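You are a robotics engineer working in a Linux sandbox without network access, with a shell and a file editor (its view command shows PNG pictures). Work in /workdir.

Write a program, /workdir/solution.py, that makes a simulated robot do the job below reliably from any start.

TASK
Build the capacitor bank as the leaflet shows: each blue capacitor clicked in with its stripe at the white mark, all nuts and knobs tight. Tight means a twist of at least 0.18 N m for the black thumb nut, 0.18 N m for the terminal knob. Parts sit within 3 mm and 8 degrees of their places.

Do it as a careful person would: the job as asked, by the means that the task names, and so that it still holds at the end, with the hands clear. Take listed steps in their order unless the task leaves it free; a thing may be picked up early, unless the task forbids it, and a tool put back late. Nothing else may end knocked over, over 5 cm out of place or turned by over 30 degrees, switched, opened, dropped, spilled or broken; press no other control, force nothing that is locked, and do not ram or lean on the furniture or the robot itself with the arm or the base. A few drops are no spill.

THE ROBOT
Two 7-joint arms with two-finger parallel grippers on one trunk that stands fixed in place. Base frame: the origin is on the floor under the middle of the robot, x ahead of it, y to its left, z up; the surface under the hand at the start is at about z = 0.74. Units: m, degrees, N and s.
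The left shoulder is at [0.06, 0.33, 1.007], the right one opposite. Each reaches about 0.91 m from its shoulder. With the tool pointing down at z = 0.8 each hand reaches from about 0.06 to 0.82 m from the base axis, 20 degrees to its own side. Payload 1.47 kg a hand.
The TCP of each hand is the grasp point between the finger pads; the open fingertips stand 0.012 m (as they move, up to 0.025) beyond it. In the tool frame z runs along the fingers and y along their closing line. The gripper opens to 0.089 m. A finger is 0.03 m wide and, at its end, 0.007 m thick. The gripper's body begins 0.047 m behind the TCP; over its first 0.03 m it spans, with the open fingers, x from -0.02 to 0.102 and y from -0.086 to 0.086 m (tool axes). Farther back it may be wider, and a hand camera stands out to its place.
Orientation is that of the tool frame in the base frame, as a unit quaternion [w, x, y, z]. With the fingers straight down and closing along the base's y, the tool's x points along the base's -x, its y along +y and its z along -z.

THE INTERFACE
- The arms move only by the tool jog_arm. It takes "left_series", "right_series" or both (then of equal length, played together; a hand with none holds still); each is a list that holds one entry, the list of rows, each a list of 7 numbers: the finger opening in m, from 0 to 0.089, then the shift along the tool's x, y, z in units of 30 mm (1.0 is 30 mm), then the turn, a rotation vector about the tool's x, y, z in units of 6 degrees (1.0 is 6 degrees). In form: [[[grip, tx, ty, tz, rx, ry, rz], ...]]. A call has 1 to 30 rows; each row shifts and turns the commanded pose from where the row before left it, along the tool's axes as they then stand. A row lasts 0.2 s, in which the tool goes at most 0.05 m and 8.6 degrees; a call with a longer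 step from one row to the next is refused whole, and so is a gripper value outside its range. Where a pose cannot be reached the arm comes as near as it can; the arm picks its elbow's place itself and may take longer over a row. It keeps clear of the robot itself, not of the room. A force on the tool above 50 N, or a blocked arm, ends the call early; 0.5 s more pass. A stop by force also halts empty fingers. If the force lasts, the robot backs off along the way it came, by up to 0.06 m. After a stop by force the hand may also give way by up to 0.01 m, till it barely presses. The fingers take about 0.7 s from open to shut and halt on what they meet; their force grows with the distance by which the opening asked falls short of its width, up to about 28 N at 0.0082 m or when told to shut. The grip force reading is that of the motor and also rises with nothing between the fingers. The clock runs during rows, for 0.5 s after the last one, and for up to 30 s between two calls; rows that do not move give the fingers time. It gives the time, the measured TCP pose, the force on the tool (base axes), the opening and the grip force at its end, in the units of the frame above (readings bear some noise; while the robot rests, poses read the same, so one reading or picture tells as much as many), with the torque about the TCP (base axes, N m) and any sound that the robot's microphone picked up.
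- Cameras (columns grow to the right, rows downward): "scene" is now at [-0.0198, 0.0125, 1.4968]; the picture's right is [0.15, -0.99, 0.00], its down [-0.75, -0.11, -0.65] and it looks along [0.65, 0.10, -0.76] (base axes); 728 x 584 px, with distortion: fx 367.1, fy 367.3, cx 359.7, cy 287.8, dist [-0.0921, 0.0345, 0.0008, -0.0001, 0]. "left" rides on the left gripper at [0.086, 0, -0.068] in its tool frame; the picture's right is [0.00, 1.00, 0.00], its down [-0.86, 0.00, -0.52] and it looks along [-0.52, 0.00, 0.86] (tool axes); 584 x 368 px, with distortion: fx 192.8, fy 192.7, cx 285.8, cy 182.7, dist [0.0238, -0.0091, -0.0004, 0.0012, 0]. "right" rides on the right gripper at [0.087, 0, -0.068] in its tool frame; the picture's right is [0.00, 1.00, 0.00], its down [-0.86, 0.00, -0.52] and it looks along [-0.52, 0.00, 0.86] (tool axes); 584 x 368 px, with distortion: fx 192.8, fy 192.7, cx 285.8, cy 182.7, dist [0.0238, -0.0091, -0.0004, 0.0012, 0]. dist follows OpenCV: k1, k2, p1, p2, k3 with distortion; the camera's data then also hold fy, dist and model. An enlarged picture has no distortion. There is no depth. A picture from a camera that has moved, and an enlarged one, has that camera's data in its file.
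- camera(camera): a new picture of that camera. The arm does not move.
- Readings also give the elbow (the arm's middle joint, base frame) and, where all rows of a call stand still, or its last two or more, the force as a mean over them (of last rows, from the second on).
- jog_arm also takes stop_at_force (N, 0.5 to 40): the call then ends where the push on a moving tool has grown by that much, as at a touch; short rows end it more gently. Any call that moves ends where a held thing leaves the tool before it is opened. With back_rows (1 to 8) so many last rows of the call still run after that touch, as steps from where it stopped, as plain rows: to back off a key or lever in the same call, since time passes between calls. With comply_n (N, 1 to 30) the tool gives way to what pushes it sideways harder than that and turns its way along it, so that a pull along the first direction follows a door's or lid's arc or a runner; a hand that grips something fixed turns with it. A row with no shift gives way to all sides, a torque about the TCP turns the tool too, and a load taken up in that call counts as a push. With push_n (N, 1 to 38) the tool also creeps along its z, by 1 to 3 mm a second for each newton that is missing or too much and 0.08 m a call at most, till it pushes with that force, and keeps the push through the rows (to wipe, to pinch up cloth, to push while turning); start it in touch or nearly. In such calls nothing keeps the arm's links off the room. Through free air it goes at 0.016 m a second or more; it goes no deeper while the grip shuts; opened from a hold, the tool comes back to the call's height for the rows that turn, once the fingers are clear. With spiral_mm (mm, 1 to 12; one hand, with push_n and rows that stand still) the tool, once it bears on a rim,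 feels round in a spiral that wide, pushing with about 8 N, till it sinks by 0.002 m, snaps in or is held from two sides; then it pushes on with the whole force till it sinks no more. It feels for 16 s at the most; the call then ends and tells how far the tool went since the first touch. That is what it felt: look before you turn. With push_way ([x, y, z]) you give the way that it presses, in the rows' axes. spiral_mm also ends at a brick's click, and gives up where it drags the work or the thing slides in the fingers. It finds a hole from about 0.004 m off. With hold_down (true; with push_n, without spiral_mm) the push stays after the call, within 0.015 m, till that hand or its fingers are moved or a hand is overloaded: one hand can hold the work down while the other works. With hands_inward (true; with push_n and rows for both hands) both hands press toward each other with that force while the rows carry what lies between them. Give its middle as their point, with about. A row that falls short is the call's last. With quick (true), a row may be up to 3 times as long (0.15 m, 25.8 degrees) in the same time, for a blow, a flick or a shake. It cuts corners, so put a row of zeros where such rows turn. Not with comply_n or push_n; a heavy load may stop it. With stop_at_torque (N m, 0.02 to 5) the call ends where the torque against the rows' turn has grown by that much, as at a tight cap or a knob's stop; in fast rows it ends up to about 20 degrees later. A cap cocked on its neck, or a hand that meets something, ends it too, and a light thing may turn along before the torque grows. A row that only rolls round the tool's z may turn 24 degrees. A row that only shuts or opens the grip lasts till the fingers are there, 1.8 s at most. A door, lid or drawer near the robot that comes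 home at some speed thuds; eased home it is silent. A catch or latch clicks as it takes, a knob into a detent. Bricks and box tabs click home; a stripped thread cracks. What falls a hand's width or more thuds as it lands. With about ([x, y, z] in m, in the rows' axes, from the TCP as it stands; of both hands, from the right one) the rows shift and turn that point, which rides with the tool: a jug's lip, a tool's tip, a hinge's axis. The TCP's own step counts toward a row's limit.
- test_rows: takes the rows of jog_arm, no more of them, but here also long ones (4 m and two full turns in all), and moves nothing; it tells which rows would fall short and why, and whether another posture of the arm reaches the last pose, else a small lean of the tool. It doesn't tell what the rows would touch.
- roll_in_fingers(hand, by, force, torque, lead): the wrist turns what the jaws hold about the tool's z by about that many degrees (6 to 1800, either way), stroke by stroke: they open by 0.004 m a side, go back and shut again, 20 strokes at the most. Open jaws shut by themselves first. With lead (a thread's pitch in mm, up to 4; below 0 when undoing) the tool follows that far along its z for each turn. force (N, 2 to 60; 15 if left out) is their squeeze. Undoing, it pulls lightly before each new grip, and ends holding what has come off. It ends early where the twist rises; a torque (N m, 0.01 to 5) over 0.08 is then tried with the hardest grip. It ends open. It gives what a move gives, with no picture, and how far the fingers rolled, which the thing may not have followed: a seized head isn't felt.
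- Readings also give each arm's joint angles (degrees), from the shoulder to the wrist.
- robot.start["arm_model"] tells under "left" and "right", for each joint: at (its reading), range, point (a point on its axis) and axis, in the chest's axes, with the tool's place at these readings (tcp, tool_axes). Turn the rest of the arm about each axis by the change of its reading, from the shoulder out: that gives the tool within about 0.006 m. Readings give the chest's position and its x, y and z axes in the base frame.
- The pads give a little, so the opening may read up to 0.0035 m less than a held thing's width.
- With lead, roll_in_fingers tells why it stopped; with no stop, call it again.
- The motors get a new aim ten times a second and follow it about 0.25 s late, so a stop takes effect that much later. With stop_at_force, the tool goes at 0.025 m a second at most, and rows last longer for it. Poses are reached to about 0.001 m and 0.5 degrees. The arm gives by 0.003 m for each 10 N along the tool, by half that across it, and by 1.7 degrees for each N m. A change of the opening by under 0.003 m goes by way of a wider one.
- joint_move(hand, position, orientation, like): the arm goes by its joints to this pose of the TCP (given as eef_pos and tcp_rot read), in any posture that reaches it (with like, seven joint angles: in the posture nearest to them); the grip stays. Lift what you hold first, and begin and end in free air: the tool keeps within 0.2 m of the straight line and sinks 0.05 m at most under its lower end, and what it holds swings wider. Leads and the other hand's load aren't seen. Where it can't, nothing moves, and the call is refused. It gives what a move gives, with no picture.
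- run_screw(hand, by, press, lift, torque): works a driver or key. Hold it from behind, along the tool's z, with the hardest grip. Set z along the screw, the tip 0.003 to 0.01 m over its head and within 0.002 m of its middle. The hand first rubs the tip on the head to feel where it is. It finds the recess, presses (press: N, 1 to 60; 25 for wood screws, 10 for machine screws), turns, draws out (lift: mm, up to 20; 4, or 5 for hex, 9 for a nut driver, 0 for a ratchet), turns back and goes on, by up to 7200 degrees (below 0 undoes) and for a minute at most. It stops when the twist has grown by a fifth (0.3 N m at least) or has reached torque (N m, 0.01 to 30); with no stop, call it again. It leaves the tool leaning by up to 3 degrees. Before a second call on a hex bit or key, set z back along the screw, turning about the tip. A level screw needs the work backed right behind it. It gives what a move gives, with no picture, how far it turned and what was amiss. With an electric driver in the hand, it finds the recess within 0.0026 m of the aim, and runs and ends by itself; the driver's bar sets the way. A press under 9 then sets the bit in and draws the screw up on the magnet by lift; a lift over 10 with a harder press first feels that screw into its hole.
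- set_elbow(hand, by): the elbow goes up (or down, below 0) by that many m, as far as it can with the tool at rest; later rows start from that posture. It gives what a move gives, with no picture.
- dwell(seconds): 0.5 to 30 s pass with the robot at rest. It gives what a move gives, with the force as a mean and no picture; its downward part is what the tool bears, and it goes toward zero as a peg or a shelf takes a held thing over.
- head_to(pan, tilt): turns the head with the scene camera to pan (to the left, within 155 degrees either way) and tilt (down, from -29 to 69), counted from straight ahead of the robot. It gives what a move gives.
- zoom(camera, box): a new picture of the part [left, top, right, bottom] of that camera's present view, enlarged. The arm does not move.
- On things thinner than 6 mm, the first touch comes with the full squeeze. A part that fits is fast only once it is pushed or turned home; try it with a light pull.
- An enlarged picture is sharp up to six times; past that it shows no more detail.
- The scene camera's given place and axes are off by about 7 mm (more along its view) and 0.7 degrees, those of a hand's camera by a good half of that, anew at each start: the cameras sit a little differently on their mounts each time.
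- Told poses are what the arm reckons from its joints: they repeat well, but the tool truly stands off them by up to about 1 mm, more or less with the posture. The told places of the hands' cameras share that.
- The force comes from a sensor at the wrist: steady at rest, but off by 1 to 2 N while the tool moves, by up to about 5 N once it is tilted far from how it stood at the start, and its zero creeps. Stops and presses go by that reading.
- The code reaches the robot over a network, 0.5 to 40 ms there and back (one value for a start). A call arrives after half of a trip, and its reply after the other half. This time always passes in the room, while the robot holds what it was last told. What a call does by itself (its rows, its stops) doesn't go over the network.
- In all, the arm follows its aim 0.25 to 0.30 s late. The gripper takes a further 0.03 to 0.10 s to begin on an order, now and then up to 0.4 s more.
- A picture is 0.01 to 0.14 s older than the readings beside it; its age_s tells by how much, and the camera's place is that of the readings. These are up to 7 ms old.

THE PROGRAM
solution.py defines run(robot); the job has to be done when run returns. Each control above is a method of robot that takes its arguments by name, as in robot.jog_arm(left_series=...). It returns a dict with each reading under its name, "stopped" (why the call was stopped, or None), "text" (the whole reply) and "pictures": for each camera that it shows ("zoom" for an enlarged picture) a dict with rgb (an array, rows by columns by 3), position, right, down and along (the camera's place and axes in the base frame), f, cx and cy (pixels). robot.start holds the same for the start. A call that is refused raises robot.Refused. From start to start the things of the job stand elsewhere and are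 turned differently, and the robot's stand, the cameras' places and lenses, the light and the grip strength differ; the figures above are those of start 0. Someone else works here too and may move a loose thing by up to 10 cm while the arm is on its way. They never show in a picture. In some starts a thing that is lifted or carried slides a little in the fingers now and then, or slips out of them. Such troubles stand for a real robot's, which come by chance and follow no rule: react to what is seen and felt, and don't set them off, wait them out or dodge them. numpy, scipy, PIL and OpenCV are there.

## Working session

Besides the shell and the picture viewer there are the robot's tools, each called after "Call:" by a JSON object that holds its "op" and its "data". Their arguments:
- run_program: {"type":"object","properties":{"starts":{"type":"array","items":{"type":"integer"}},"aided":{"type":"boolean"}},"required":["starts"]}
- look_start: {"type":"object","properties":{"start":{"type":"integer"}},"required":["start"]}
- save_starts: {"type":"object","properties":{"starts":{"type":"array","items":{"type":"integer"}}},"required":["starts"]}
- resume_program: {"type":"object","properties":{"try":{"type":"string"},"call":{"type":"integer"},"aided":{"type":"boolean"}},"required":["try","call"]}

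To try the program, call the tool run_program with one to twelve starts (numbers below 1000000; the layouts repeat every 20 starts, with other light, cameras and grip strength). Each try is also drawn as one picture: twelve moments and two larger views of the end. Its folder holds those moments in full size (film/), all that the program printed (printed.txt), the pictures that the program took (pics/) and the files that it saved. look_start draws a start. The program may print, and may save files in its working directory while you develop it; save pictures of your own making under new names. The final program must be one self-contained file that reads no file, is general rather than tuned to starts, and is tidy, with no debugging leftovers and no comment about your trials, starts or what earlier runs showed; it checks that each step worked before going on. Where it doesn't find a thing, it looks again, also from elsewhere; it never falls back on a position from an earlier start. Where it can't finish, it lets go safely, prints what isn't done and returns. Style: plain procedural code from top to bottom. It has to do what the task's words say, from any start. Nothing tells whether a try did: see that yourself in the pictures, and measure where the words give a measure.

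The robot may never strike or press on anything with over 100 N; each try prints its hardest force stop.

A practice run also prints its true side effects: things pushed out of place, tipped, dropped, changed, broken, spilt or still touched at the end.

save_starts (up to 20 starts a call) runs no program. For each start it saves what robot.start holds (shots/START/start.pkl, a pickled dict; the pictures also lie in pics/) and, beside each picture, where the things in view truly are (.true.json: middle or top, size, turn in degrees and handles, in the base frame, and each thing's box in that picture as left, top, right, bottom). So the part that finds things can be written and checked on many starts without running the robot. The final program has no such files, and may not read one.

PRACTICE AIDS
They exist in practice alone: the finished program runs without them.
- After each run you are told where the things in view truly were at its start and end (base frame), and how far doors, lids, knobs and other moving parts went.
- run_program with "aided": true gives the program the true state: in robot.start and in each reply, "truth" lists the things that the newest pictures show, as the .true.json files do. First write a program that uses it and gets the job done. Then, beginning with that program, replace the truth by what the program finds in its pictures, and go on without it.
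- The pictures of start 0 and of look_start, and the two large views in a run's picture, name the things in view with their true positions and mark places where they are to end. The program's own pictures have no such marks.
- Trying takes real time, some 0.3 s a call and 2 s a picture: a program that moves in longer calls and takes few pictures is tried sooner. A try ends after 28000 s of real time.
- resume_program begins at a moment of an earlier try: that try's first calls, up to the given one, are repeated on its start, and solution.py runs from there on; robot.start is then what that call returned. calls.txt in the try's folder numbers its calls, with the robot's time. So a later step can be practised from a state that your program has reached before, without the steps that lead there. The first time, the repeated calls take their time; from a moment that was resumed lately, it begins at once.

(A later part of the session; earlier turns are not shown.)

```bash
cd /workdir/dev; cat src/a_model.py; cat src/c_move.py
```

```text
"""Builds the capacitor bank that the leaflet shows.

Lengths are in mm and angles in degrees. A pose is a 4x4 matrix in the base frame, with z counted
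from the bench top. Every thing is a dict with its kind and its pose; a part's origin is in its
underside. The scene camera finds the things, the hand cameras measure them.
"""
import contextlib
import functools
import itertools
import re

import cv2
import numpy as np
from numpy.linalg import inv, norm
from scipy.optimize import least_squares
from scipy.sparse import coo_matrix
from scipy.sparse.csgraph import dijkstra
from scipy.spatial.transform import Rotation

BENCH = np.array([0.0, 0.0, 740.0])
SHOULDER = {"left": np.array([60.0, 330.0, 267.0]), "right": np.array([60.0, -330.0, 267.0])}
FLIP = np.diag([1.0, -1, -1, 1])
RANDOM = np.random.default_rng(0)


# ---------------------------------------------------------------- poses

def pose(x=0.0, y=0.0, z=0.0, yaw=0.0):
    c, s = np.cos(np.radians(yaw)), np.sin(np.radians(yaw))
    return np.array([[c, -s, 0, x], [s, c, 0, y], [0, 0, 1, z], [0, 0, 0, 1]])


def frame(axes, origin):
    out = np.eye(4)
    out[:3, :3], out[:3, 3] = axes, origin
    return out


def motion(steps):
    """Poses from steps, each a shift and a rotation vector."""
    steps = np.asarray(steps, float)
    flat = steps.reshape(-1, 6)
    out = np.tile(np.eye(4), (len(flat), 1, 1))
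    out[:, :3, :3] = Rotation.from_rotvec(np.radians(flat[:, 3:])).as_matrix()
    out[:, :3, 3] = flat[:, :3]
    return out.reshape(steps.shape[:-1] + (4, 4))


def step_of(at):
    return np.r_[at[:3, 3], Rotation.from_matrix(at[:3, :3]).as_rotvec(degrees=True)]


def placed(poses, points):
    return np.asarray(points, float) @ np.swapaxes(poses[..., :3, :3], -1, -2) + poses[..., None, :3, 3]


def wrap(angle):
    return (angle + 180) % 360 - 180


def direction(vector):
    return np.degrees(np.arctan2(vector[1], vector[0]))


def lean_of(at):
    """The angle between a part's own z and the vertical."""
    return np.degrees(np.arccos(np.clip(at[2, 2], -1, 1)))


def tool_pose(position, heading, tilt=0.0, roll=0.0):
    """Fingers down and the camera's side towards heading; a tilt above 0 lifts the camera."""
    return pose(*position, heading) @ FLIP @ motion([0, 0, 0, roll, tilt, 0])


def heading_of(tool):
    return direction(tool[:2, 1]) + 90


# ---------------------------------------------------------------- the parts' shapes

STOCK = {"strap": 1, "snubber": 1, "capacitor": 6, "red bar": 1, "blue bar": 1, "red knob": 1, "blue knob": 1, "nut": 2}
THREADED = ("nut", "red knob", "blue knob")
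ROUND = ("capacitor", *THREADED)
CUPS = [(x, y) for y in (58, -4) for x in (-52, 0, 52)]

# How well each colour in a picture fits a material, its own colour first. Shade, glare and mirroring give the others.
LOOKS = {
    "blue": {"blue": 1, "black": 0.45, "grey": 0.3, "white": 0.3, "teal": 0.15},
    "red": {"red": 1, "copper": 0.6, "white": 0.3},
    "copper": {"copper": 1, "yellow": 0.8, "white": 0.75, "black": 0.4, "green": 0.3},
    "yellow": {"yellow": 1, "copper": 0.7, "white": 0.2},
    "brass": {"yellow": 1, "copper": 1, "green": 0.6, "black": 0.5, "grey": 0.4, "white": 0.6},
    "black": {"black": 1, "grey": 1, "white": 0.3, "green": 0.3, "yellow": 0.2, "teal": 0.15},
    "white": {"white": 1, "grey": 0.9, "black": 0.3},
    "metal": dict.fromkeys(("white", "grey", "black", "green", "teal"), 1),
    "green": {"green": 1, "white": 0.8, "teal": 0.5, "grey": 0.35, "black": 0.35, "yellow": 0.3},
    "mat": {"teal": 1, "white": 0.3, "green": 0.4, "grey": 0.2, "black": 0.15},
    "print": dict.fromkeys(("white", "grey", "black", "blue", "red", "copper", "yellow", "green", "teal"), 1),
}
MATERIALS = list(LOOKS)


def block(x0, x1, y0, y1, z0, z1, material):
    (x0, x1), (y0, y1) = sorted((x0, x1)), sorted((y0, y1))
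    return np.array([[x0, y0], [x1, y0], [x1, y1], [x0, y1]], float), z0, z1, material


def rod(x, y, radius, z0, z1, material):
    angles = np.arange(16) * np.pi / 8
    return np.c_[x + radius * np.cos(angles), y + radius * np.sin(angles)], z0, z1, material


def bar_solids(material):
    return [block(-11, 34, -10, 10, 0, 4, "copper"), block(34, 70, -10.5, 10.5, 0, 4.2, material),
            block(65.5, 70, -10.5, 10.5, 4.2, 22, material), block(66, 69.5, -10, 10, 22, 34, "copper")]


def knob_solids(material):
    return [rod(0, 0, 7, 0, 9, "brass"), rod(0, 0, 13, 9, 22.8, material)]


def board_solids():
    solids = [block(-116, 116, -96, 96, 0, 3, "white"), block(-110, 110, -90, 90, 3, 14, "green")]
    for x, y in CUPS:
        solids += [rod(x, y, 21, 14, 24, "black"), block(x - 8, x + 8, y - 26, y - 21, 14, 24, "white")]
    for side, material in ((-1, "red"), (1, "blue")):
        solids += [rod(92 * side, 27, 6, 14, 64, "brass"), rod(92 * side, 27, 3, 64, 82.5, "white"),
                   block(55 * side, 103 * side, -79, -55, 14, 34, material),
                   block(31 * side, 55 * side, -78, -56, 14, 34, "brass"),
                   rod(43 * side, -67, 3, 34, 48.2, "white")]
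    return solids


SOLIDS = {
    "board": board_solids(),
    "leaflet": [block(-210, 210, 12 * k - 96, 96 - 12 * k, 33 * k, 33 * k + 33, "print") for k in range(8)],
    "stickers": [],
    "strap": [block(-106, 106, -20, 20, 0, 10, "yellow")],
    "snubber": [block(-23, 23, -13, 13, 0, 34, "yellow"), block(-53, -23, -9, 9, 23, 24, "white"),
                block(23, 53, -9, 9, 23, 24, "white")],
    "capacitor": [rod(0, 0, 17.4, 0, 50, "blue"), rod(0, 0, 9.5, 49, 50.1, "metal"),
                  block(-6.5, 6.5, -17.5, -9.5, 7, 50.1, "white")],
    "red bar": bar_solids("red"),
    "blue bar": bar_solids("blue"),
    "red knob": knob_solids("red"),
    "blue knob": knob_solids("blue"),
    "nut": [rod(0, 0, 6.8, 0, 5, "brass"), rod(0, 0, 13, 5, 16, "black")],
}
MAIN_MATERIAL = {"board": "green", "leaflet": "white", "strap": "yellow", "snubber": "yellow",
                 "capacitor": "blue", "red bar": "red", "blue bar": "blue", "red knob": "red",
                 "blue knob": "blue", "nut": "black"}


def corners(solid):
    outline, z0, z1, _ = solid
    return np.vstack([np.c_[outline, np.full(len(outline), z)] for z in (z0, z1)])


def faces(solid):
    """The outward normals of a solid's faces, and how far along them the faces lie."""
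    outline, z0, z1, _ = solid
    sides = np.roll(outline, -1, 0) - outline
    normals = np.c_[sides[:, 1], -sides[:, 0], np.zeros(len(sides))]
    return np.vstack([normals, (0, 0, 1), (0, 0, -1)]), np.r_[(normals[:, :2] * outline).sum(1), z1, -z0]


def within(outline, points):
    sides = np.roll(outline, -1, 0) - outline
    offsets = points[:, None, :2] - outline
    return (sides[:, 0] * offsets[..., 1] >= sides[:, 1] * offsets[..., 0]).all(1)


def spread(low, high, pitch):
    count = max(1, round((high - low) / pitch))
    return low + (np.arange(count) + 0.5) * (high - low) / count, (high - low) / count


def skin(solids, pitch):
    """Samples of the outer surface, as rows of point, normal, area and material."""
    out = []
    for solid in solids:
        outline, z0, z1, material = solid
        (xs, dx), (ys, dy) = (spread(outline[:, k].min(), outline[:, k].max(), pitch) for k in (0, 1))
        grid = np.array(list(itertools.product(xs, ys)))
        rows = [[x, y, z, 0, 0, up, dx * dy] for x, y in grid[within(outline, grid)] for z, up in ((z0, -1), (z1, 1))]
        zs, dz = spread(z0, z1, pitch)
        for start, end in zip(outline, np.roll(outline, -1, 0)):
            along = (end - start) / norm(end - start)
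            lengths, dl = spread(0, norm(end - start), pitch)
            rows += [[*(start + t * along), z, along[1], -along[0], 0, dl * dz] for t in lengths for z in zs]
        rows = np.c_[rows, np.full(len(rows), MATERIALS.index(material))]
        for other in solids:
            probe = rows[:, :3] + 0.05 * rows[:, 3:6]
            rows = rows[~(within(other[0], probe) & (probe[:, 2] > other[1]) & (probe[:, 2] < other[2]))]
        out.append(rows)
    return np.vstack(out)


CORNERS = {kind: np.vstack([corners(solid) for solid in solids]) for kind, solids in SOLIDS.items() if solids}
MIDDLE = {kind: (points.min(0) + points.max(0)) / 2 for kind, points in CORNERS.items()}
SIZE = {kind: norm(points - MIDDLE[kind], axis=1).max() for kind, points in CORNERS.items()}
PITCH = {kind: 2.5 + size / 14 for kind, size in SIZE.items()}
SKIN = {kind: skin(SOLIDS[kind], pitch) for kind, pitch in PITCH.items()}
# The leaflet is known by its foot: a white strip with the mat round it.
SKIN["leaflet"] = skin([block(-210, 210, -96, -56, 0, 1, "white"), block(-250, 250, -136, -56, 0, 0.5, "mat")], 9)


def corners_of(thing):
    return placed(thing["pose"], CORNERS[thing["kind"]])


def turned_about(kind, at, flip, yaw):
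    """A part's pose after turns about its x and then its z, through its middle."""
    return at @ pose(*MIDDLE[kind]) @ motion([0, 0, 0, flip, 0, 0]) @ pose(yaw=yaw) @ pose(*-MIDDLE[kind])


def middle_of(thing):
    return placed(thing["pose"], [MIDDLE[thing["kind"]]])[0]


# An edge sample is a point, its outward normal, the colour weights that are higher inside than
# outside (OTHER for any change), and where it shows: on the side far from the camera, the near side, or on any.
FAR, NEAR, ANY = -1, 1, 0
BLUER, REDDER, WARMER = (0, -1, 1), (1, -1, 0), (1, 0, -1)
LIGHTER, DARKER, HOLLOW, OTHER = (1, 0, 0), (0, -1, 0), (-0.5, -0.3, -0.3), (0, 0, 0)


def ring(x, y, z, radius, weights, shows, count):
    angles = (np.arange(count) + 0.5) * 2 * np.pi / count
    return [[x + radius * c, y + radius * s, z, c, s, 0, *weights, shows] for c, s in zip(np.cos(angles), np.sin(angles))]


def border(x0, x1, y0, y1, z, weights, shows, count, skip=None):
    """A rectangle's sides, without the one whose outward normal has the x given as skip."""
    (x0, x1), rows = sorted((x0, x1)), []
    for t in np.linspace(0.15, 0.85, count):
        x, y = x0 + t * (x1 - x0), y0 + t * (y1 - y0)
        rows += [[x, y0, z, 0, -1], [x, y1, z, 0, 1], [x0, y, z, -1, 0], [x1, y, z, 1, 0]]
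    return [[*row, 0, *weights, shows] for row in rows if row[3] != skip]


def board_edges():
    rows = []
    for x, y in CUPS:
        for pad in (y - 6, y + 6):
            rows += border(x - 4.56, x + 4.56, pad - 2.07, pad + 2.07, 14.2, LIGHTER, ANY, 2)
        wall = ring(x, y, 14, 20.85, DARKER, NEAR, 24) + ring(x, y, 23.6, 20.85, DARKER, FAR, 24)
        rows += [row for row in wall if row[4] > -0.8]
        rows += border(x - 8.05, x + 8.05, y - 26.05, y - 21, 23, LIGHTER, FAR, 3)
    for side, weights in ((-1, REDDER), (1, BLUER)):
        rows += border(55 * side, 103 * side, -79.05, -54.95, 32.86, weights, FAR, 8, -side)
        rows += border(55 * side, 102 * side, -79.05, -54.95, 14.9, weights, NEAR, 8, -side)
        rows += border(31 * side, 55 * side, -78.04, -55.96, 32.7, WARMER, FAR, 5, side)
        rows += ring(104 * side, -33, 14.84, 2.85, LIGHTER, ANY, 10) + ring(104 * side, 84, 14.84, 2.85, LIGHTER, ANY, 10)
    return rows


def bar_edges(weights):
    return (border(-11, 34, -9.85, 9.85, 4, OTHER, ANY, 12) + ring(0, 0, 4, 3.7, OTHER, ANY, 20) + ring(22, 0, 4, 3.1, OTHER, ANY, 16)
            + border(34, 70, -10.5, 10.5, 4.1, weights, FAR, 4, 1) + border(66, 69.5, -9.8, 9.8, 33.8, OTHER, FAR, 6))


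def knob_edges(weights):
    return (ring(0, 0, 21.6, 13.1, weights, FAR, 40) + ring(0, 0, 9.6, 13.1, weights, NEAR, 40)
            + ring(0, 0, 22.8, 3.28, HOLLOW, ANY, 32))


EDGES = {kind: np.array(rows, float) for kind, rows in {
    "board": board_edges(),
    "strap": border(-106, 106, -20, 20, 9.7, WARMER, FAR, 20) + border(-106, 106, -20, 20, 0.3, WARMER, NEAR, 20)
    + ring(-92, 0, 10, 3.6, HOLLOW, ANY, 20) + ring(92, 0, 10, 3.6, HOLLOW, ANY, 20),
    "snubber": border(-23, 23, -13, 13, 31.4, WARMER, FAR, 6)
    + sum((border(32 * side, 52.85 * side, -8.85, 8.85, 24, OTHER, ANY, 8, -side)
           + ring(43 * side, 0, 24, 3.8, OTHER, ANY, 20) for side in (-1, 1)), []),
    "capacitor": ring(0, 0, 49.6, 17.1, OTHER, FAR, 48) + ring(0, 0, 1.6, 17.4, BLUER, NEAR, 48)
    + ring(0, 0, 50, 16.6, OTHER, NEAR, 40) + ring(0, 0, 50, 9.47, OTHER, ANY, 40),
    "red bar": bar_edges(REDDER),
    "blue bar": bar_edges(BLUER),
    "red knob": knob_edges(REDDER),
    "blue knob": knob_edges(BLUER),
    "nut": ring(0, 0, 16, 11.8, OTHER, ANY, 40) + ring(0, 0, 5.5, 12.9, DARKER, NEAR, 24) + ring(0, 0, 16, 3.28, HOLLOW, ANY, 32),
}.items()}


def tip_reach(width):
    """How far the fingertips stand beyond the TCP at this opening."""
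    return np.sqrt(55 ** 2 - (width / 2 - 9) ** 2) - 30


def hand_solids(width):
    """The fingers with their links, the gripper's body, the camera and the wrist, in the tool frame."""
    tip, pad = tip_reach(width), width / 2
    solids = [block(-22, 102, -86, 86, -80, -47, "black"), block(66, 114, -47, 47, -100, -56, "black"),
              rod(0, 0, 55, -280, -80, "black")]
    for side in (-1, 1):
        for thickness, low, high in ((7, 0, 11), (13, 11, 30), (20, 30, 44), (31, 44, 57), (43, 57, 72)):
            solids.append(block(-15, 15, side * pad, side * (pad + thickness), tip - high, tip - low, "black"))
    return solids


# ---------------------------------------------------------------- moving the arms

ARMS = {hand: {"grip": 89.0, "held": None, "exact": False, "parked": False} for hand in SHOULDER}
PARK = {"left": tool_pose((200, 720, 280), 70), "right": tool_pose((200, -720, 280), -70)}
PARK_JOINTS = (-65, -12, 0, 121, 0, 71, 0)
OVER_ALL = 92


class Setback(Exception):
    """A step went wrong, and what is on the bench has to be looked at again."""


def call(control, **arguments):
    reply = getattr(WORLD["robot"], control)(**arguments)
    WORLD["readings"].update(reply)
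    WORLD["heard"] += re.findall("snap|pop", str(reply.get("heard")))
    return reply


def told(hand):
    w, x, y, z = WORLD["readings"][hand + "_tcp_rot"]
    return frame(Rotation.from_quat([x, y, z, w]).as_matrix(), np.array(WORLD["readings"][hand + "_eef_pos"]) * 1000 - BENCH)


def opening(hand):
    return WORLD["readings"][hand + "_gripper_width"] * 1000


def raised(at, height):
    return pose(z=height) @ at


def wrist_of(hand, tools):
    """How far out the wrist is against the arm's length, and the angle of the last joint."""
    wrist = tools[..., :3, 3] - 247 * tools[..., :3, 2] - SHOULDER[hand]
    radius = norm(wrist[..., :2], axis=-1)
    forearm = np.stack([wrist[..., 0], wrist[..., 1], -0.27 * radius], -1)
    hinge = np.cross(tools[..., :3, 2], forearm)
    turn = np.degrees(np.arctan2(-(tools[..., :3, 0] * hinge).sum(-1), (tools[..., :3, 1] * hinge).sum(-1)))
    return np.where(radius > 190, np.hypot(radius - 76, wrist[..., 2]) - 630, np.inf), turn


def reachable(hand, tools, lift=0, spare=0):
    """Whether the hand gets to these tool poses, and to the same ones lifted."""
    beyond, turn = wrist_of(hand, tools)
    return (np.maximum(beyond, wrist_of(hand, raised(tools, lift))[0]) < -spare) & (abs(turn) < 158)


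@functools.cache
def hand_points(width, pitch):
    """Points on the hand's surface and along its rims, in the tool frame."""
    solids = hand_solids(width)
    points = [skin(solids, 2 * pitch)[:, :3]]
    for outline, z0, z1, _ in solids:
        for start, end in zip(outline, np.roll(outline, -1, 0)):
            rim = np.linspace(start, end, int(norm(end - start) / pitch) + 1, endpoint=False)
            points += [np.c_[rim, np.full(len(rim), z)] for z in (z0, z1)]
    return np.vstack(points)


def headroom(tools, points, heights):
    """The least height of these tool points over what is under them."""
    world = placed(tools, points)
    return (world[..., 2] - height_at(heights, world)).min(-1)


def rows_to(start, path, grip, pace):
    rows = []
    for goal in path:
        whole = step_of(inv(start) @ goal)
        count = int(max(norm(whole[:3]) / pace, norm(whole[3:]) / 8.4)) + 1
        shares = motion(np.outer(np.arange(count + 1) / count, whole))
        for before, after in zip(shares, shares[1:]):
            step = step_of(inv(before) @ after)
            rows.append([float(value) for value in (grip / 1000, *step[:3] / 30, *step[3:] / 6)])
        start = goal
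    return rows


def glide(hand, path, grip=None, pace=48, **options):
    """Moves the tool through these poses and tells why it stopped, if it did."""
    arm = ARMS[hand]
    arm["grip"], arm["parked"] = arm["grip"] if grip is None else float(np.clip(grip, 0, 89)), False
    rows, arm["aim"] = rows_to(arm["aim"], path, arm["grip"], pace), path[-1]
    for first in range(0, len(rows), 30):
        stopped = call("jog_arm", **{hand + "_series": [rows[first:first + 30]]}, **options)["stopped"]
        if stopped:
            break
    if stopped or "push_n" in options:
        arm["aim"], arm["exact"] = told(hand), False
    held = arm["held"]
    if held and ("left the tool" in (stopped or "") or opening(hand) < 0.45 * held["width"]):
        arm["held"], WORLD["lost at"], WORLD["slipped"] = None, told(hand)[:3, 3], True
        raise Setback(f"the {held['kind']} slipped out")
    return stopped


def elbow_drift(hand):
    """How far the joints are from the posture with the elbow upright."""
    joints, tool = np.array(WORLD["readings"][hand + "_joint angles"]), told(hand)
    upright = -np.sign(SHOULDER[hand][1]) * direction(tool[:3, 3] - 247 * tool[:3, 2] - SHOULDER[hand])
    return np.array([joints[0] - upright, 0, joints[2], 0, 0, 0, 0])


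def move_joints(hand, goal, like):
    x, y, z, w = Rotation.from_matrix(goal[:3, :3]).as_quat()
    call("joint_move", hand=hand, position=((goal[:3, 3] + BENCH) / 1000).tolist(),
         orientation=[float(value) for value in (w, x, y, z)], like=[float(angle) for angle in like])
    ARMS[hand].update(aim=goal, exact=True)


def settle(hand):
    """In free air, makes the arm's own aim the same as the one noted here, and brings an empty arm's elbow upright."""
    arm = ARMS[hand]
    for _ in range(5):
        drift = elbow_drift(hand) * (not arm["held"] and lean_of(arm["aim"]) > 145)
        move_joints(hand, arm["aim"], WORLD["readings"][hand + "_joint angles"] - np.clip(drift, -30, 30))
        if not 15 < abs(elbow_drift(hand)).max() < abs(drift).max():
            break


def untwist(hand):
    """If the empty arm's wrist has flipped over, takes it back to its plain posture at its parking place."""
    arm, joints = ARMS[hand], WORLD["readings"][hand + "_joint angles"]
    if joints[5] < 5 or abs(joints[4]) > 110:
        glide(hand, [raised(arm["aim"], max(230 - arm["aim"][2, 3], 1))])
        arm["aim"], arm["exact"] = told(hand), False
        with contextlib.suppress(WORLD["robot"].Refused):
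            move_joints(hand, PARK[hand], PARK_JOINTS)


def home_in(hand, goal):
    """Goes to a pose close by, then takes out the sideways error that the arm still tells."""
    glide(hand, [goal])
    miss = (goal - told(hand))[:2, 3]
    if 0.35 < norm(miss) < 4:
        glide(hand, [pose(*miss) @ goal])
    return pose(*(ARMS[hand]["aim"] - goal)[:2, 3])


def danger(height, room):
    """What each mm of carrying costs, this much higher than need be and this near the bench's edge."""
    return height / 12 + np.maximum(90 - room, 0) / 6


def low_track(hand, ends, heights, radius):
    """The corners of the least dangerous way for a carried part of this radius."""
    disc = cv2.getStructuringElement(cv2.MORPH_ELLIPSE, (2 * int(radius / 5) + 1,) * 2)
    tops = cv2.dilate(heights[::5, ::5], disc)[::3, ::3]
    spots = GRID_LOW + 15 * np.stack(np.indices(tops.shape)[::-1], -1).reshape(-1, 2)
    bench = cv2.fillConvexPoly(np.zeros(tops.shape, np.uint8), ((WORLD["outline"] - GRID_LOW) / 15).round().astype(np.int32), 1)
    costs = 1 + danger(tops, 15 * cv2.distanceTransform(bench, cv2.DIST_L2, 3)).ravel()
    costs += 50 * (abs(norm(spots - SHOULDER[hand][:2], axis=1) - 465) > 225)
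    cells = np.arange(tops.size).reshape(tops.shape)
    here = np.tile(cells[:-1, 1:-1].ravel(), 4)
    there = here + np.repeat([1, tops.shape[1] - 1, tops.shape[1], tops.shape[1] + 1], len(here) // 4)
    links = coo_matrix(((costs[here] + costs[there]) * norm(spots[here] - spots[there], axis=1), (here, there)), (tops.size,) * 2)
    first, last = (norm(spots - end, axis=1).argmin() for end in ends)
    onward, track = dijkstra(links, False, last, True)[1], [first]
    while onward[track[-1]] >= 0:
        track.append(onward[track[-1]])
    return cv2.approxPolyDP(spots[track].astype(np.float32), 12, False)[1:-1, 0]


def route(hand, start, goal, points, heights, detour=None):
    """Poses from over start to over goal that keep the tool's points above the heights, or None.

    With a detour, a part is being carried: that goes round things rather than over them.
    """
    leans = [step_of(inv(tool_pose((0, 0, 0), heading_of(end))) @ end)[3:] for end in (start, goal)]
    turn, (first, last) = wrap(heading_of(goal) - heading_of(start)), (start[:2, 3], goal[:2, 3])
    joint, carrying = WORLD["readings"][hand + "_joint angles"][6] * np.sign(SHOULDER[hand][1]), detour is not None
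    tracks = [[(1 - pull) * (first + last) / 2 + pull * SHOULDER[hand][:2]] for pull in (0, 0.2, 0.4)]
    best = np.inf, None
    for vias, spin, timing in itertools.product([detour] * carrying + tracks, (turn, turn - np.copysign(360, turn)), range(4)):
        track = np.array([first, *vias, last])
        covered = np.r_[0, norm(np.diff(track, axis=0), axis=1).cumsum()]
        keys = np.c_[track, covered / (covered[-1] + 1e-6)]
        if timing:
            pivot = (0, len(track) // 2, len(track) - 1)[timing - 1]
            keys = np.c_[np.insert(track, pivot, track[pivot], 0), np.arange(len(track) + 1) > pivot]
        keys[-1, 2] = 1
        swing = np.hypot(spin, norm(leans[1] - leans[0])) * 5.7
        lengths = np.maximum(norm(np.diff(keys[:, :2], axis=0), axis=1), swing * np.diff(keys[:, 2])) + 1e-6
        if lengths.sum() > best[0]:
            continue
        along = np.cumsum([0] + [length / (4 * count) for length in lengths for count in [int(length / 44) + 1] for _ in range(4 * count)])
        x, y, share = (np.interp(along, np.r_[0, lengths.cumsum()], keys[:, k]) for k in range(3))
        zero = np.zeros((len(along), 3))
        tools = (motion(np.c_[x, y, zero, heading_of(start) + spin * share]) @ tool_pose((0, 0, 0), 0)
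                 @ motion(np.c_[zero, leans[0] + np.outer(share, leans[1] - leans[0])]))
        turns = np.unwrap(wrist_of(hand, raised(tools, start[2, 3]))[1], period=360)
        turns += 360 * round((joint - turns[0]) / 360) * (abs(turns[0]) > 160)
        if abs(turns).max() > max(166, abs(turns[0]) + 3):
            continue
        need = -headroom(tools, points, heights)
        end = max(need[-1], goal[2, 3])
        need = np.where(abs(along[:, None] - along) < 30, need, -np.inf).max(1)
        need[0], need[-1] = max(need[0], start[2, 3]), max(need[-1], end)
        need = np.minimum(np.maximum.accumulate(need), np.maximum.accumulate(need[::-1])[::-1])
        z = tools[:, 2, 3] = (need - (1 if carrying else 0.4) * abs(along[:, None] - along)).max(1)
        cost = along[-1] + 4 * (z.max() - max(start[2, 3], goal[2, 3]))
        if carrying:
            cost += danger(np.maximum(z - start[2, 3] - 21, 0), np.array([room_to_edge(spot) for spot in zip(x, y)]))[1:] @ np.diff(along)
        if cost < best[0] and wrist_of(hand, tools)[0].max() < max(4, wrist_of(hand, start)[0]):
            best = cost, [*tools[::4], raised(goal, end - goal[2, 3])]
    return best[1]


def way_to(hand, start, goal, held=None, grip=89, others=THINGS):
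    """An empty hand goes over everything; a held part is carried as low as is safe."""
    heights = height_map(others, 9)
    if held:
        points = np.vstack([hand_points(round(held["width"]), 12), placed(held["grasp"], SKIN[held["kind"]][:, :3])])
        detour = low_track(hand, (start[:2, 3], goal[:2, 3]), heights, min(SIZE[held["kind"]] + 12, 60))
        return route(hand, start, goal, points, heights + 21, detour)
    return route(hand, start, goal, hand_points(round(grip), 12), np.maximum(heights + 12, OVER_ALL))


def with_halts(start, path):
    """The path with halts at its corners, which the lagging arm would cut."""
    out, before = [], np.zeros(3)
    for at in path:
        move = (at - start)[:3, 3]
        if norm(move) > 3:
            out += [start] * 2 * bool(move @ before < 0.6 * norm(move) * norm(before))
            before = move
        if not np.allclose(at, start, atol=0.01):
            out, start = out + [at], at
    return out + [path[-1]] * (not out)


def rise(hand):
    """Lifts an empty hand straight out from among the things."""
    arm = ARMS[hand]
    lift = OVER_ALL - placed(arm["aim"], hand_points(round(arm["grip"]), 12))[:, 2].min()
    if lift > 1:
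        glide(hand, [raised(arm["aim"], lift)])
    if not arm["exact"]:
        settle(hand)


def travel(hand, goal, grip=89):
    """Takes the hand to the goal, or to the lowest free place straight above it."""
    arm = ARMS[hand]
    if not arm["held"]:
        for other in ARMS:
            if other != hand and goal is not PARK[hand]:
                park(other)
        rise(hand)
        untwist(hand)
    path = way_to(hand, arm["aim"], goal, arm["held"], grip)
    if path is None:
        raise Setback(f"the {hand} hand has no free way")
    stopped = glide(hand, with_halts(arm["aim"], path), None if arm["held"] else grip)
    miss = step_of(inv(arm["aim"]) @ told(hand))
    if stopped or norm(miss[:3]) > 12 or norm(miss[3:]) > 4:
        arm["aim"], arm["exact"] = told(hand), False
        raise Setback(f"the {hand} hand did not get through: {stopped}")
    if not arm["exact"] or norm(miss[:3]) > 2.5 or norm(miss[3:]) > 1.2 or (not arm["held"] and abs(elbow_drift(hand)).max() > 15):
        settle(hand)


def park(hand):
    if not ARMS[hand]["parked"]:
        travel(hand, PARK[hand])
        ARMS[hand]["parked"] = True


def arm_agrees(hand, goals):
    """Asks the arm whether it can go on through these poses, by way of the ones between."""
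    start, rows = ARMS[hand]["aim"], []
    for goal in goals:
        path = route(hand, start, goal, np.zeros((1, 3)), np.zeros(GRID_SHAPE, np.int16))
        if path is None:
            return False
        for at in path[3:-1:3] + path[-1:]:
            step, start = step_of(inv(start) @ at), at
            rows.append([float(value) for value in (0.08, *step[:3] / 30, *step[3:] / 6)])
    try:
        return not any("fall short" in key for key in call("test_rows", **{hand + "_series": [rows]}))
    except WORLD["robot"].Refused:
        return False
```

```bash
cd /workdir/dev; cat src/b_see.py
```

```text
# ---------------------------------------------------------------- pictures

def new_view(rgb, camera, focal, centre, cover=()):
    """A picture with maps of how well it fits each material; cover lists the point sets whose hulls hide the bench."""
    smooth = cv2.GaussianBlur(rgb.astype(np.float32), (0, 0), 0.7)
    view = {"rgb": smooth, "pose": camera, "f": focal, "centre": np.array(centre, float)}
    view["open"] = 1 - painted(view, cover, 1.5)
    clipped = ramp(smooth, 245, 255) * ramp(smooth.min(2, keepdims=True), 245, 225)
    red, green, blue = cv2.split(smooth + 8 + 40 * clipped)
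    r, b, light = np.log(red / green), np.log(blue / green), np.maximum(np.maximum(red, green), blue)
    grey = ramp(r, -0.36, -0.24) * ramp(r, 0.2, 0.1) * ramp(b, -0.24, -0.14) * ramp(b, 0.3, 0.2)
    teal = ramp(r, -0.3, -0.42) * ramp(b, 0.2, 0.1)
    dim = light / np.average(light, weights=teal + 1e-3)
    dark = np.maximum(ramp(dim, 0.62, 0.48) * ramp(r, -0.66, -0.5), ramp(dim, 0.36, 0.26)) * ramp(abs(b), 0.3, 0.2) * ramp(r, 0.3, 0.15)
    shares = {
        "blue": ramp(b, 0.15, 0.3),
        "red": ramp(r, 0.35, 0.6) * ramp(b, -0.4, -0.25),
        "copper": ramp(r, -0.05, 0.1) * ramp(b, -0.1, -0.25),
        "yellow": ramp(r, -0.35, -0.2) * ramp(r, 0.35, 0.2) * ramp(b, -0.14, -0.24),
        "black": dark,
        "grey": grey * ramp(dim, 0.35, 0.48) * ramp(dim, 1.15, 0.95),
        "white": grey * ramp(dim, 0.8, 1.0),
        "green": teal * (1 - dark) * ramp(b, -0.24, -0.34),
        "teal": teal * (1 - dark) * ramp(b, -0.34, -0.24),
    }
    view["fits"] = np.array([np.max([fit * shares[colour] for colour, fit in looks.items()], axis=0) for looks in LOOKS.values()])
    return view


def ramp(values, zero, one):
    return np.clip((values - zero) / (one - zero), 0, 1)


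def project(view, points):
    local = placed(inv(view["pose"]), points)
    depth = np.maximum(local[..., 2], 1)
    return view["f"] * local[..., :2] / depth[..., None] + view["centre"], depth


def in_picture(view, pixels, margin=0):
    height, width = view["rgb"].shape[:2]
    return ((pixels >= margin) & (pixels <= (width - 1 - margin, height - 1 - margin))).all(-1)


def sample(image, pixels):
    pixels = pixels.astype(np.float32)
    return cv2.remap(image, pixels[..., 0], pixels[..., 1], cv2.INTER_LINEAR, borderMode=cv2.BORDER_REPLICATE)


def point_at(view, pixel, height):
    ray = view["pose"][:3, :3] @ np.r_[(np.asarray(pixel) - view["centre"]) / view["f"], 1]
    return view["pose"][:3, 3] + ray * (height - view["pose"][2, 3]) / min(ray[2], -0.05)


def painted(view, hulls, margin):
    """A mask of the pixels that these point sets, grown by the margin, cover."""
    mask = np.zeros(view["rgb"].shape[:2], np.uint8)
    for points in hulls:
        pixels, depth = project(view, points)
        if depth.min() > 8:
            hull = cv2.convexHull(pixels.round().astype(np.int32))
            cv2.fillConvexPoly(mask, hull, 1)
            cv2.polylines(mask, [hull], True, 1, 1 + round(2 * margin * view["f"] / depth.mean()))
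    return mask.astype(np.float32)


def hulls_of(things):
    return [placed(thing["pose"], corners(solid)) for thing in things for solid in SOLIDS[thing["kind"]]]


def render(view, things):
    """For each pixel, the material that these things on the mat would show there, and one over its depth."""
    height, width = view["rgb"].shape[:2]
    materials, nearness = np.full((height, width), MATERIALS.index("mat")), np.zeros((height, width), np.float32)
    xs, ys = ((np.arange(size, dtype=np.float32) - centre) / view["f"] for size, centre in zip((width, height), view["centre"].tolist()))
    for thing in things:
        camera = inv(thing["pose"]) @ view["pose"]
        for solid in SOLIDS[thing["kind"]]:
            pixels, _ = project(view, placed(thing["pose"], corners(solid)))
            (x0, y0), (x1, y1) = np.clip([pixels.min(0), pixels.max(0) + 2], 0, (width, height)).astype(int)
            normals, offsets = faces(solid)
            gaps = offsets - normals @ camera[:3, 3] + 1e-6
            if x0 < x1 and y0 < y1 and gaps.min() < 0:
                slopes = (normals @ camera[:3, :3] / gaps[:, None]).astype(np.float32)[:, :, None, None]
                planes = slopes[:, 0] * xs[x0:x1] + (slopes[:, 1] * ys[y0:y1, None] + slopes[:, 2])
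                entry = planes[gaps < 0].min(0)
                hit = (entry > planes[gaps > 0].max(0)) & (entry > nearness[y0:y1, x0:x1])
                nearness[y0:y1, x0:x1][hit], materials[y0:y1, x0:x1][hit] = entry[hit], MATERIALS.index(solid[3])
    return materials, nearness


GRID_LOW, GRID_SHAPE = np.array([-100, -1100]), (2200, 1400)


def height_map(things, margin=0):
    """The top of these things, grown by the margin, over each square mm of the bench. The thin studs are always grown."""
    heights = np.zeros(GRID_SHAPE, np.int16)
    for points in sorted(hulls_of(things), key=lambda points: points[:, 2].max()):
        hull = cv2.convexHull((points[:, :2] - GRID_LOW).round().astype(np.int32))
        cv2.fillConvexPoly(heights, hull, round(points[:, 2].max()))
        grown = max(margin, 3 * (np.ptp(hull, axis=0).max() < 8))
        if grown:
            cv2.polylines(heights, [hull], True, round(points[:, 2].max()), 2 * grown)
    return heights


def height_at(heights, points):
    cells = np.clip((points[..., :2] - GRID_LOW).round().astype(int), 0, np.array(GRID_SHAPE[::-1]) - 1)
    return heights[cells[..., 1], cells[..., 0]]


def in_sight(view, points, heights):
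    """Which points are in the picture with nothing before them. Low things like the cups don't count."""
    pixels, _ = project(view, points)
    rays = view["pose"][:3, 3] - points
    path = points[:, None] + (rays / norm(rays, axis=1)[:, None])[:, None] * np.arange(3, 90, 2)[:, None]
    blocked = (height_at(heights, path) > np.maximum(path[..., 2], 25)).any(1)
    return in_picture(view, pixels, 4) & ~blocked & (sample(view["open"], pixels[None])[0] > 0.9)


# ---------------------------------------------------------------- finding things by their colours

def evidence(view, kind, others):
    """What a view says for a thing of this kind, besides the others.

    For each of its materials, "gain" is how much better that fits a pixel than what the others would show
    there, and "scope" how much better it could fit at best.
    """
    materials, nearness = render(view, [{"kind": "stickers", "pose": np.eye(4)}, *others])
    scale = view["f"] / max(view["pose"][2, 3], 100)
    slack = np.ones((2 * round(0.6 * scale + 0.5) + 1,) * 2, np.uint8)
    expected = {MATERIALS[k]: cv2.dilate((materials == k).astype(np.uint8), slack).astype(np.float32)
                for k in np.flatnonzero(np.bincount(materials.ravel()))}
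    known = np.max([mask * view["fits"][MATERIALS.index(other)] for other, mask in expected.items()], axis=0)
    gain, scope = np.zeros((2, *view["fits"].shape), np.float32)
    for k in np.unique(SKIN[kind][:, 7].astype(int)):
        colour = next(iter(LOOKS[MATERIALS[k]]))
        better = view["fits"][k] - (0.6 if kind == "leaflet" else known)
        gain[k] = cv2.GaussianBlur(better * view["open"], (0, 0), 0.2 * PITCH[kind] * scale)
        scope[k] = view["open"] * (1 - np.max([mask * LOOKS[other].get(colour, 0) for other, mask in expected.items()], axis=0))
    return {"view": view, "gain": gain, "scope": scope, "nearness": nearness}


def agreement(kind, poses, proofs, layer="gain"):
    """For each pose, the sum of that layer over the pixels that the thing would cover, and their number."""
    points, normals, areas, materials = np.split(SKIN[kind], (3, 6, 7), 1)
    total, covered = np.zeros(len(poses)), np.zeros(len(poses)) + 1e-6
    for proof in proofs:
        view, (height, width) = proof["view"], proof["nearness"].shape
        seen = (inv(view["pose"]) @ poses).astype(np.float32)
        x, y, depth = np.moveaxis(seen[:, :3, :3] @ points.T.astype(np.float32) + seen[:, :3, 3:], 1, 0)
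        camera = -(seen[:, :3, :3] * seen[:, :3, 3:]).sum(1)
        depth = np.maximum(depth, 10)
        weights = np.maximum(camera @ normals.T - (normals * points).sum(1), 0) * areas[:, 0] / (depth * depth * depth)
        columns, rows = (view["f"] * along / depth + centre + 0.5 for along, centre in zip((x, y), view["centre"].tolist()))
        cells = np.clip(rows, 0, height - 1).astype(int) * width + np.clip(columns, 0, width - 1).astype(int)
        shown = (columns > 0) & (columns < width) & (rows > 0) & (rows < height) & ((depth - 3) * proof["nearness"].take(cells) < 1)
        total += (weights * shown * proof[layer].take(cells + materials[:, 0].astype(int) * height * width)).sum(1)
        covered += weights.sum(1)
    return total, covered


def search_pose(kind, seeds, proofs, scatter, on_bench=True, rounds=14):
    """The pose near the seeds that fits the evidence best, and its share of what could agree, less the share of its colour round it.

    The scatter of the trial shifts and turns, in base axes, shrinks from round to round.
    """
    best = np.array(seeds)
    for k in range(rounds):
        steps = RANDOM.normal(size=(len(best), 240 // len(best) + 12, 6)) * scatter * 0.06 ** (k / (rounds - 1))
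        steps[:, 0] = 0
        middles = placed(best, [MIDDLE[kind]])
        trials = motion(steps) @ best[:, None]
        trials[..., :3, 3] += middles + steps[..., :3] - placed(trials, [MIDDLE[kind]])[..., 0, :]
        lowest = placed(trials, CORNERS[kind])[..., 2].min(-1)
        trials[..., 2, 3] -= lowest if on_bench else np.minimum(lowest, 0)
        total = agreement(kind, trials.reshape(-1, 4, 4), proofs)[0].reshape(steps.shape[:2])
        order = np.argsort(-total.max(1))[:max(1, int(len(best) * 0.75))]
        best = trials[order, total.argmax(1)[order]]
    scope, covered = agreement(kind, best[:1], proofs, "scope")
    hulls = hulls_of([{"kind": kind, "pose": best[0]}])
    halos = [proof["gain"][MATERIALS.index(MAIN_MATERIAL[kind])][painted(proof["view"], hulls, 8) > painted(proof["view"], hulls, 3)]
             for proof in proofs]
    return best[0], total.max() / max(scope[0], 0.3 * covered[0]) - (kind in STOCK) * np.maximum(np.concatenate(halos + [[0]]), 0).mean()


def seeds_at(kind, point, upright=True):
    """Poses of a part about this point: upright ones, or ones on each of its sides."""
    turns = [(0, 0)] if upright else [(0, 0), (180, 0), (90, 0), (-90, 0), (0, 90), (0, -90)]
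    yaws = range(0, 360, 30 if upright else 60)
    return [pose(*point, yaw) @ motion([0, 0, 0, *turn, 0]) @ pose(*-MIDDLE[kind]) for turn in turns for yaw in yaws]


def blobs(kind, proofs):
    """The views and middles of the patches of the kind's main material, those of the most fitting size first."""
    main, found = MATERIALS.index(MAIN_MATERIAL[kind]), []
    expected = SKIN[kind][SKIN[kind][:, 7] == main, 6].sum() / 4
    for proof in proofs:
        view = proof["view"]
        _, _, stats, centres = cv2.connectedComponentsWithStats((proof["gain"][main] > 0.35).astype(np.uint8))
        for area, centre in zip(stats[1:, 4], centres[1:]):
            point = point_at(view, centre, 15)
            ratio = area * (project(view, [point])[1][0] / view["f"]) ** 2 / expected
            if ratio > 0.08 and room_to_edge(point) > 8:
                found.append((abs(np.log(ratio)), view, centre))
    return [entry[1:] for entry in sorted(found, key=lambda entry: entry[0])]


# ---------------------------------------------------------------- measuring things by their edges

def find_edges(view, edges, at, window):
    """For edge samples, the strongest fitting step of colour within the window across each."""
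    points, outward = placed(at, edges[:, :3]), edges[:, 3:6] @ at[:3, :3].T
    pixels, depth = project(view, points)
    along = project(view, points + 0.1 * np.cross(at[:3, 2], outward))[0] - pixels
    along /= norm(along, axis=1)[:, None] + 1e-9
    across = along[:, ::-1] * (1, -1)
    across *= np.sign(((project(view, points + 0.1 * outward)[0] - pixels) * across).sum(1))[:, None]
    reach = np.maximum(window * view["f"] / depth, 2)
    pitch = np.maximum(reach / 16, 0.35)
    offsets = np.arange(-20, 21) * pitch[:, None]
    line = pixels[:, None] + offsets[..., None] * across[:, None]
    profile = sum(sample(view["rgb"], line + k * along[:, None]) for k in (-1.5, 0, 1.5)) / 3
    change, offsets, weights = profile[:, :-4] - profile[:, 4:], offsets[:, 2:-2], edges[:, None, 6:9]
    slope = np.where(weights.any(2), (change * weights).sum(2), 0.6 * norm(change, axis=2))
    peak = (slope * np.exp(-0.5 * (offsets / reach[:, None]) ** 2))[:, 1:-1].argmax(1) + 1
    rows = np.arange(len(edges))
    before, top, after = (slope[rows, peak + k] for k in (-1, 0, 1))
    offset = offsets[rows, peak] + pitch * np.clip(0.5 * (before - after) / np.minimum(before - 2 * top + after, -1e-6), -0.5, 0.5)
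    found = (top > 6) & (top >= before) & (top >= after)
    return edges[found, :3], (pixels + offset[:, None] * across)[found], across[found]


def fit_edges(kind, start, views, heights, doubt, axes=np.eye(3), windows=(3, 2, 1, 0.6, 0.5)):
    """Refines a pose, whose shifts and turns in these axes are in doubt by that much.

    Returns the pose, the share of visible edge samples that fit it, and the doubt that remains.
    """
    pivot, change, at = frame(axes, start[:3, 3]), np.zeros(6), start
    for window in windows:
        matches, expected = [], 0
        for view in views:
            points, outward = placed(at, EDGES[kind][:, :3]), EDGES[kind][:, 3:6] @ at[:3, :3].T
            facing = ((view["pose"][:3, 3] - points) * outward).sum(1) * EDGES[kind][:, 9] >= 0
            edges = EDGES[kind][facing & in_sight(view, points, heights)]
            expected += len(edges)
            if len(edges):
                matches.append((view, *find_edges(view, edges, at, window)))
        for _ in range(3):
            normal, slope, fitting = np.diag(1 / np.square(doubt)), -change / np.square(doubt), 0
            for view, points, targets, across in matches:
                world = placed(at, points)
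                pixels, depth = project(view, world)
                inward = -((pixels - view["centre"]) * across).sum(1) / view["f"]
                pull = np.c_[across, inward] @ view["pose"][:3, :3].T @ axes * (view["f"] / depth)[:, None]
                jacobian = np.c_[pull, np.radians(np.cross((world - at[:3, 3]) @ axes, pull))]
                misses = ((targets - pixels) * across).sum(1)
                noise = np.maximum(0.3 * window * view["f"] / depth, 0.45)
                weights = 0.25 / (noise ** 2 + misses ** 2)
                normal += jacobian.T @ (jacobian * weights[:, None])
                slope += jacobian.T @ (misses * weights)
                fitting += (abs(misses) < 2 * noise).sum()
            change = change + np.linalg.solve(normal, slope)
            at = pivot @ motion(change) @ inv(pivot) @ start
    return at, fitting / max(expected, 20), np.sqrt(np.diag(inv(normal)))


def top_of_capacitor(view, at, radii):
    """The colours on circles about a capacitor's top, by radius and by degree from its x."""
    angles = np.radians(np.arange(360))
    points = np.stack([np.outer(radii, np.cos(angles)), np.outer(radii, np.sin(angles)), np.full((len(radii), 360), 50)], -1)
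    return sample(view["rgb"], project(view, placed(at, points))[0])


def turned_to_stripe(view, at):
    """The capacitor's pose turned so that its white sector is at -y, and how clearly that shows."""
    colours = top_of_capacitor(view, at, np.arange(11, 16)).mean(0) + 8
    whiteness = np.log(colours[:, 0] / colours[:, 2])
    sector = np.convolve(np.tile(whiteness, 3), np.ones(45) / 45, "same")[360:720]
    peak = sector.argmax()
    return at @ pose(yaw=peak + 90), sector[peak] - np.roll(sector, -peak)[50:310].max()


def turned_to_cross(view, at):
    """The capacitor's pose turned by the least angle that lays its axes on the cross in its top."""
    shade = top_of_capacitor(view, at, np.arange(2.5, 6.1, 0.5)).sum(2)
    arms = (shade / shade.mean(1)[:, None]).mean(0).reshape(4, 90).mean(0)
    return at @ pose(yaw=(np.convolve(np.tile(arms, 3), np.hanning(13), "same")[90:180].argmin() + 45) % 90 - 45)


def turned_to_label(view, at):
    """The snubber's pose turned so that the longer line of its label is at -y."""
    xs, ys = np.meshgrid(np.arange(-17, 17.1, 0.5), np.arange(-9, 9.1, 0.5))
    shade = sample(view["rgb"], project(view, placed(at, np.stack([xs, ys, np.full(xs.shape, 34)], -1)))[0])[..., 0]
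    ink = 1 - shade / cv2.morphologyEx(shade + 1, cv2.MORPH_CLOSE, np.ones((9, 9)))
    return at @ pose(yaw=180 * ((np.maximum(ink - 0.08, 0) * np.sign(ys) * xs ** 2).sum() > 0))


# ---------------------------------------------------------------- what stands on the bench

THINGS = []
MISSES = []
FAILED_PICKS = []
WORLD = {}


def things_but(*left_out):
    return [thing for thing in THINGS if not any(thing is other for other in left_out)]


def loose(kind=None):
    return [thing for thing in THINGS if thing["kind"] in STOCK and "seat" not in thing and kind in (None, thing["kind"])]


def forget(thing):
    THINGS[:] = things_but(thing)


def give_up(thing):
    """Forgets a part that wasn't where it was seen. What shows near there counts for less from then on."""
    forget(thing)
    MISSES.append((thing["kind"], middle_of(thing)))


def missing(kind):
    return STOCK[kind] - sum(thing["kind"] == kind for thing in THINGS)


def room_to_edge(point):
    return cv2.pointPolygonTest(WORLD["outline"], (float(point[0]), float(point[1])), True)


def find_bench(view):
    """Notes the outline of the mat, the board and the leaflet. Tells whether the board was there."""
    red, green, _ = cv2.split(view["rgb"] + 8)
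    mask = ((view["fits"][MATERIALS.index("mat")] > 0.55) & (red < 0.64 * green)).astype(np.uint8)
    contours, _ = cv2.findContours(cv2.morphologyEx(mask, cv2.MORPH_OPEN, np.ones((5, 5))), cv2.RETR_EXTERNAL, cv2.CHAIN_APPROX_SIMPLE)
    if not contours:
        return False
    hull = cv2.convexHull(max(contours, key=cv2.contourArea))[:, 0]
    WORLD["outline"] = np.array([point_at(view, pixel, 0)[:2] for pixel in hull], np.float32)
    proofs = [evidence(view, "board", [])]
    fits = [search_pose("board", seeds_at("board", point_at(view, pixel, 14)), proofs, (15, 15, 0, 0, 0, 12))
            for _, pixel in blobs("board", proofs)[:2]]
    at, share = max(fits, key=lambda fit: fit[1], default=(None, 0))
    if share < 0.4:
        return False
    at, _, _ = fit_edges("board", at, [view], height_map([]), (5, 5, 0.01, 0.01, 0.01, 2), windows=(6, 4, 3, 2))
    WORLD["board"] = {"kind": "board", "pose": at}
    seeds = [pose(at[0, 3] + x, at[1, 3] + y, 0, -90) for x in (250, 300, 350, 400) for y in range(-240, 241, 80)]
    at, share = search_pose("leaflet", seeds, [evidence(view, "leaflet", [WORLD["board"]])], (30, 30, 0, 0, 0, 8), rounds=24)
    THINGS[:] = [WORLD["board"]] + [{"kind": "leaflet", "pose": at}] * bool(share > 0.3)
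    return True


def on_mat(thing):
    return corners_of(thing)[:, 2].min() < 1.5


def over_board(point, margin=2):
    return bool((abs(placed(inv(WORLD["board"]["pose"]), [point])[0, :2]) < (116 + margin, 96 + margin)).all())


def recheck(view, radius=np.inf):
    """Follows the parts on the mat that this view shows within the radius. Forgets those that are gone, and tells whether any is."""
    count = len(THINGS)
    for thing in filter(on_mat, loose()):
        kind, at = thing["kind"], thing["pose"]
        if norm(middle_of(thing)[:2] - view["pose"][:2, 3]) > radius or not in_picture(view, project(view, corners_of(thing))[0]).all():
            continue
        proofs = [evidence(view, kind, things_but(thing))]
        if np.divide(*agreement(kind, at[None], proofs, "scope"))[0] > 0.55:
            found, share = search_pose(kind, [at], proofs, (3, 3, 0, 0, 0, 4), rounds=8)
            if share < 0.3:
                forget(thing)
            elif share > 0.6:
                thing["pose"] = found
    return len(THINGS) < count


def discover(views, radius=np.inf):
    """Adds the missing parts that these views show within the radius, at rough poses.

    Once a part has slipped, what shows in line with the board may lie on it, and takes two views.
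    """
    for upright, least in ((True, 0.7), (True, 0.5), (False, 0.4)):
        for kind in STOCK:
            while missing(kind) > 0:
                proofs, fits = [evidence(view, kind, THINGS) for view in views], []
                for view, pixel in blobs(kind, proofs):
                    point = point_at(view, pixel, MIDDLE[kind][2])
                    over = [place for place in (point_at(view, pixel, height) for height in (30, 55, 85))
                            if WORLD["slipped"] and over_board(place, 5)]
                    if (len(fits) > 2 + len(views) or norm(point[:2] - view["pose"][:2, 3]) > radius
                            or over and (upright or len(views) < 2)):
                        continue
                    if upright:
                        fit = search_pose(kind, seeds_at(kind, point), proofs, (10, 10, 0, 0, 0, 15))
                    else:
                        seeds = sum((seeds_at(kind, place, False) for place in [point, *over]), [])
                        fit = search_pose(kind, seeds, proofs, (8, 8, 6, 15, 15, 15), not over, 18)
                    middle = placed(fit[0], [MIDDLE[kind]])[0]
                    misses = sum(kind == other and norm(middle - place) < 40 for other, place in MISSES)
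                    if over or not over_board(middle):
                        fits.append((fit[0], fit[1] - 0.12 * misses))
                        if fits[-1][1] > 0.8:
                            break
                at, share = max(fits, key=lambda fit: fit[1], default=(None, 0))
                if share < least:
                    break
                THINGS.append({"kind": kind, "pose": at})


def note_stickers(view):
    """With every part found, notes what else is yellow on the mat, so that it isn't taken for a lost part later."""
    yellow = evidence(view, "strap", THINGS)["gain"][MATERIALS.index("yellow")] > 0.35
    for contour in cv2.findContours(yellow.astype(np.uint8), cv2.RETR_EXTERNAL, cv2.CHAIN_APPROX_SIMPLE)[0]:
        (x, y), (length, width), yaw = cv2.minAreaRect(np.array([point_at(view, pixel, 0)[:2] for pixel in contour[:, 0]], np.float32))
        if min(length, width) > 15 and room_to_edge((x, y)) > 0 and not height_at(height_map(THINGS, 25), np.array([x, y])):
            outline = cv2.boxPoints(((x, y), (length + 8, width + 8), yaw)).astype(float)
            SOLIDS["stickers"].append((outline, 0, 0.2, "yellow"))


def mosaic(tiles):
    """One picture from enlarged parts of the same view, with its focal length and centre."""
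    focal = min(tile["f"] for tile in tiles)
    spans = np.array([[(np.array(corner) - (tile["cx"], tile["cy"])) / tile["f"] * focal
                       for corner in ((0, 0), tile["rgb"].shape[1::-1])] for tile in tiles])
    centre = -spans[:, 0].min(0)
    size = (spans[:, 1].max(0) + centre).astype(int)
    rgb = np.zeros((size[1], size[0], 3), np.uint8)
    for tile, span in zip(tiles, spans):
        warp = np.c_[np.eye(2) * focal / tile["f"], span[0] + centre]
        cv2.warpAffine(np.ascontiguousarray(tile["rgb"]), warp, tuple(size), rgb, borderMode=cv2.BORDER_TRANSPARENT)
    return rgb, focal, centre
```

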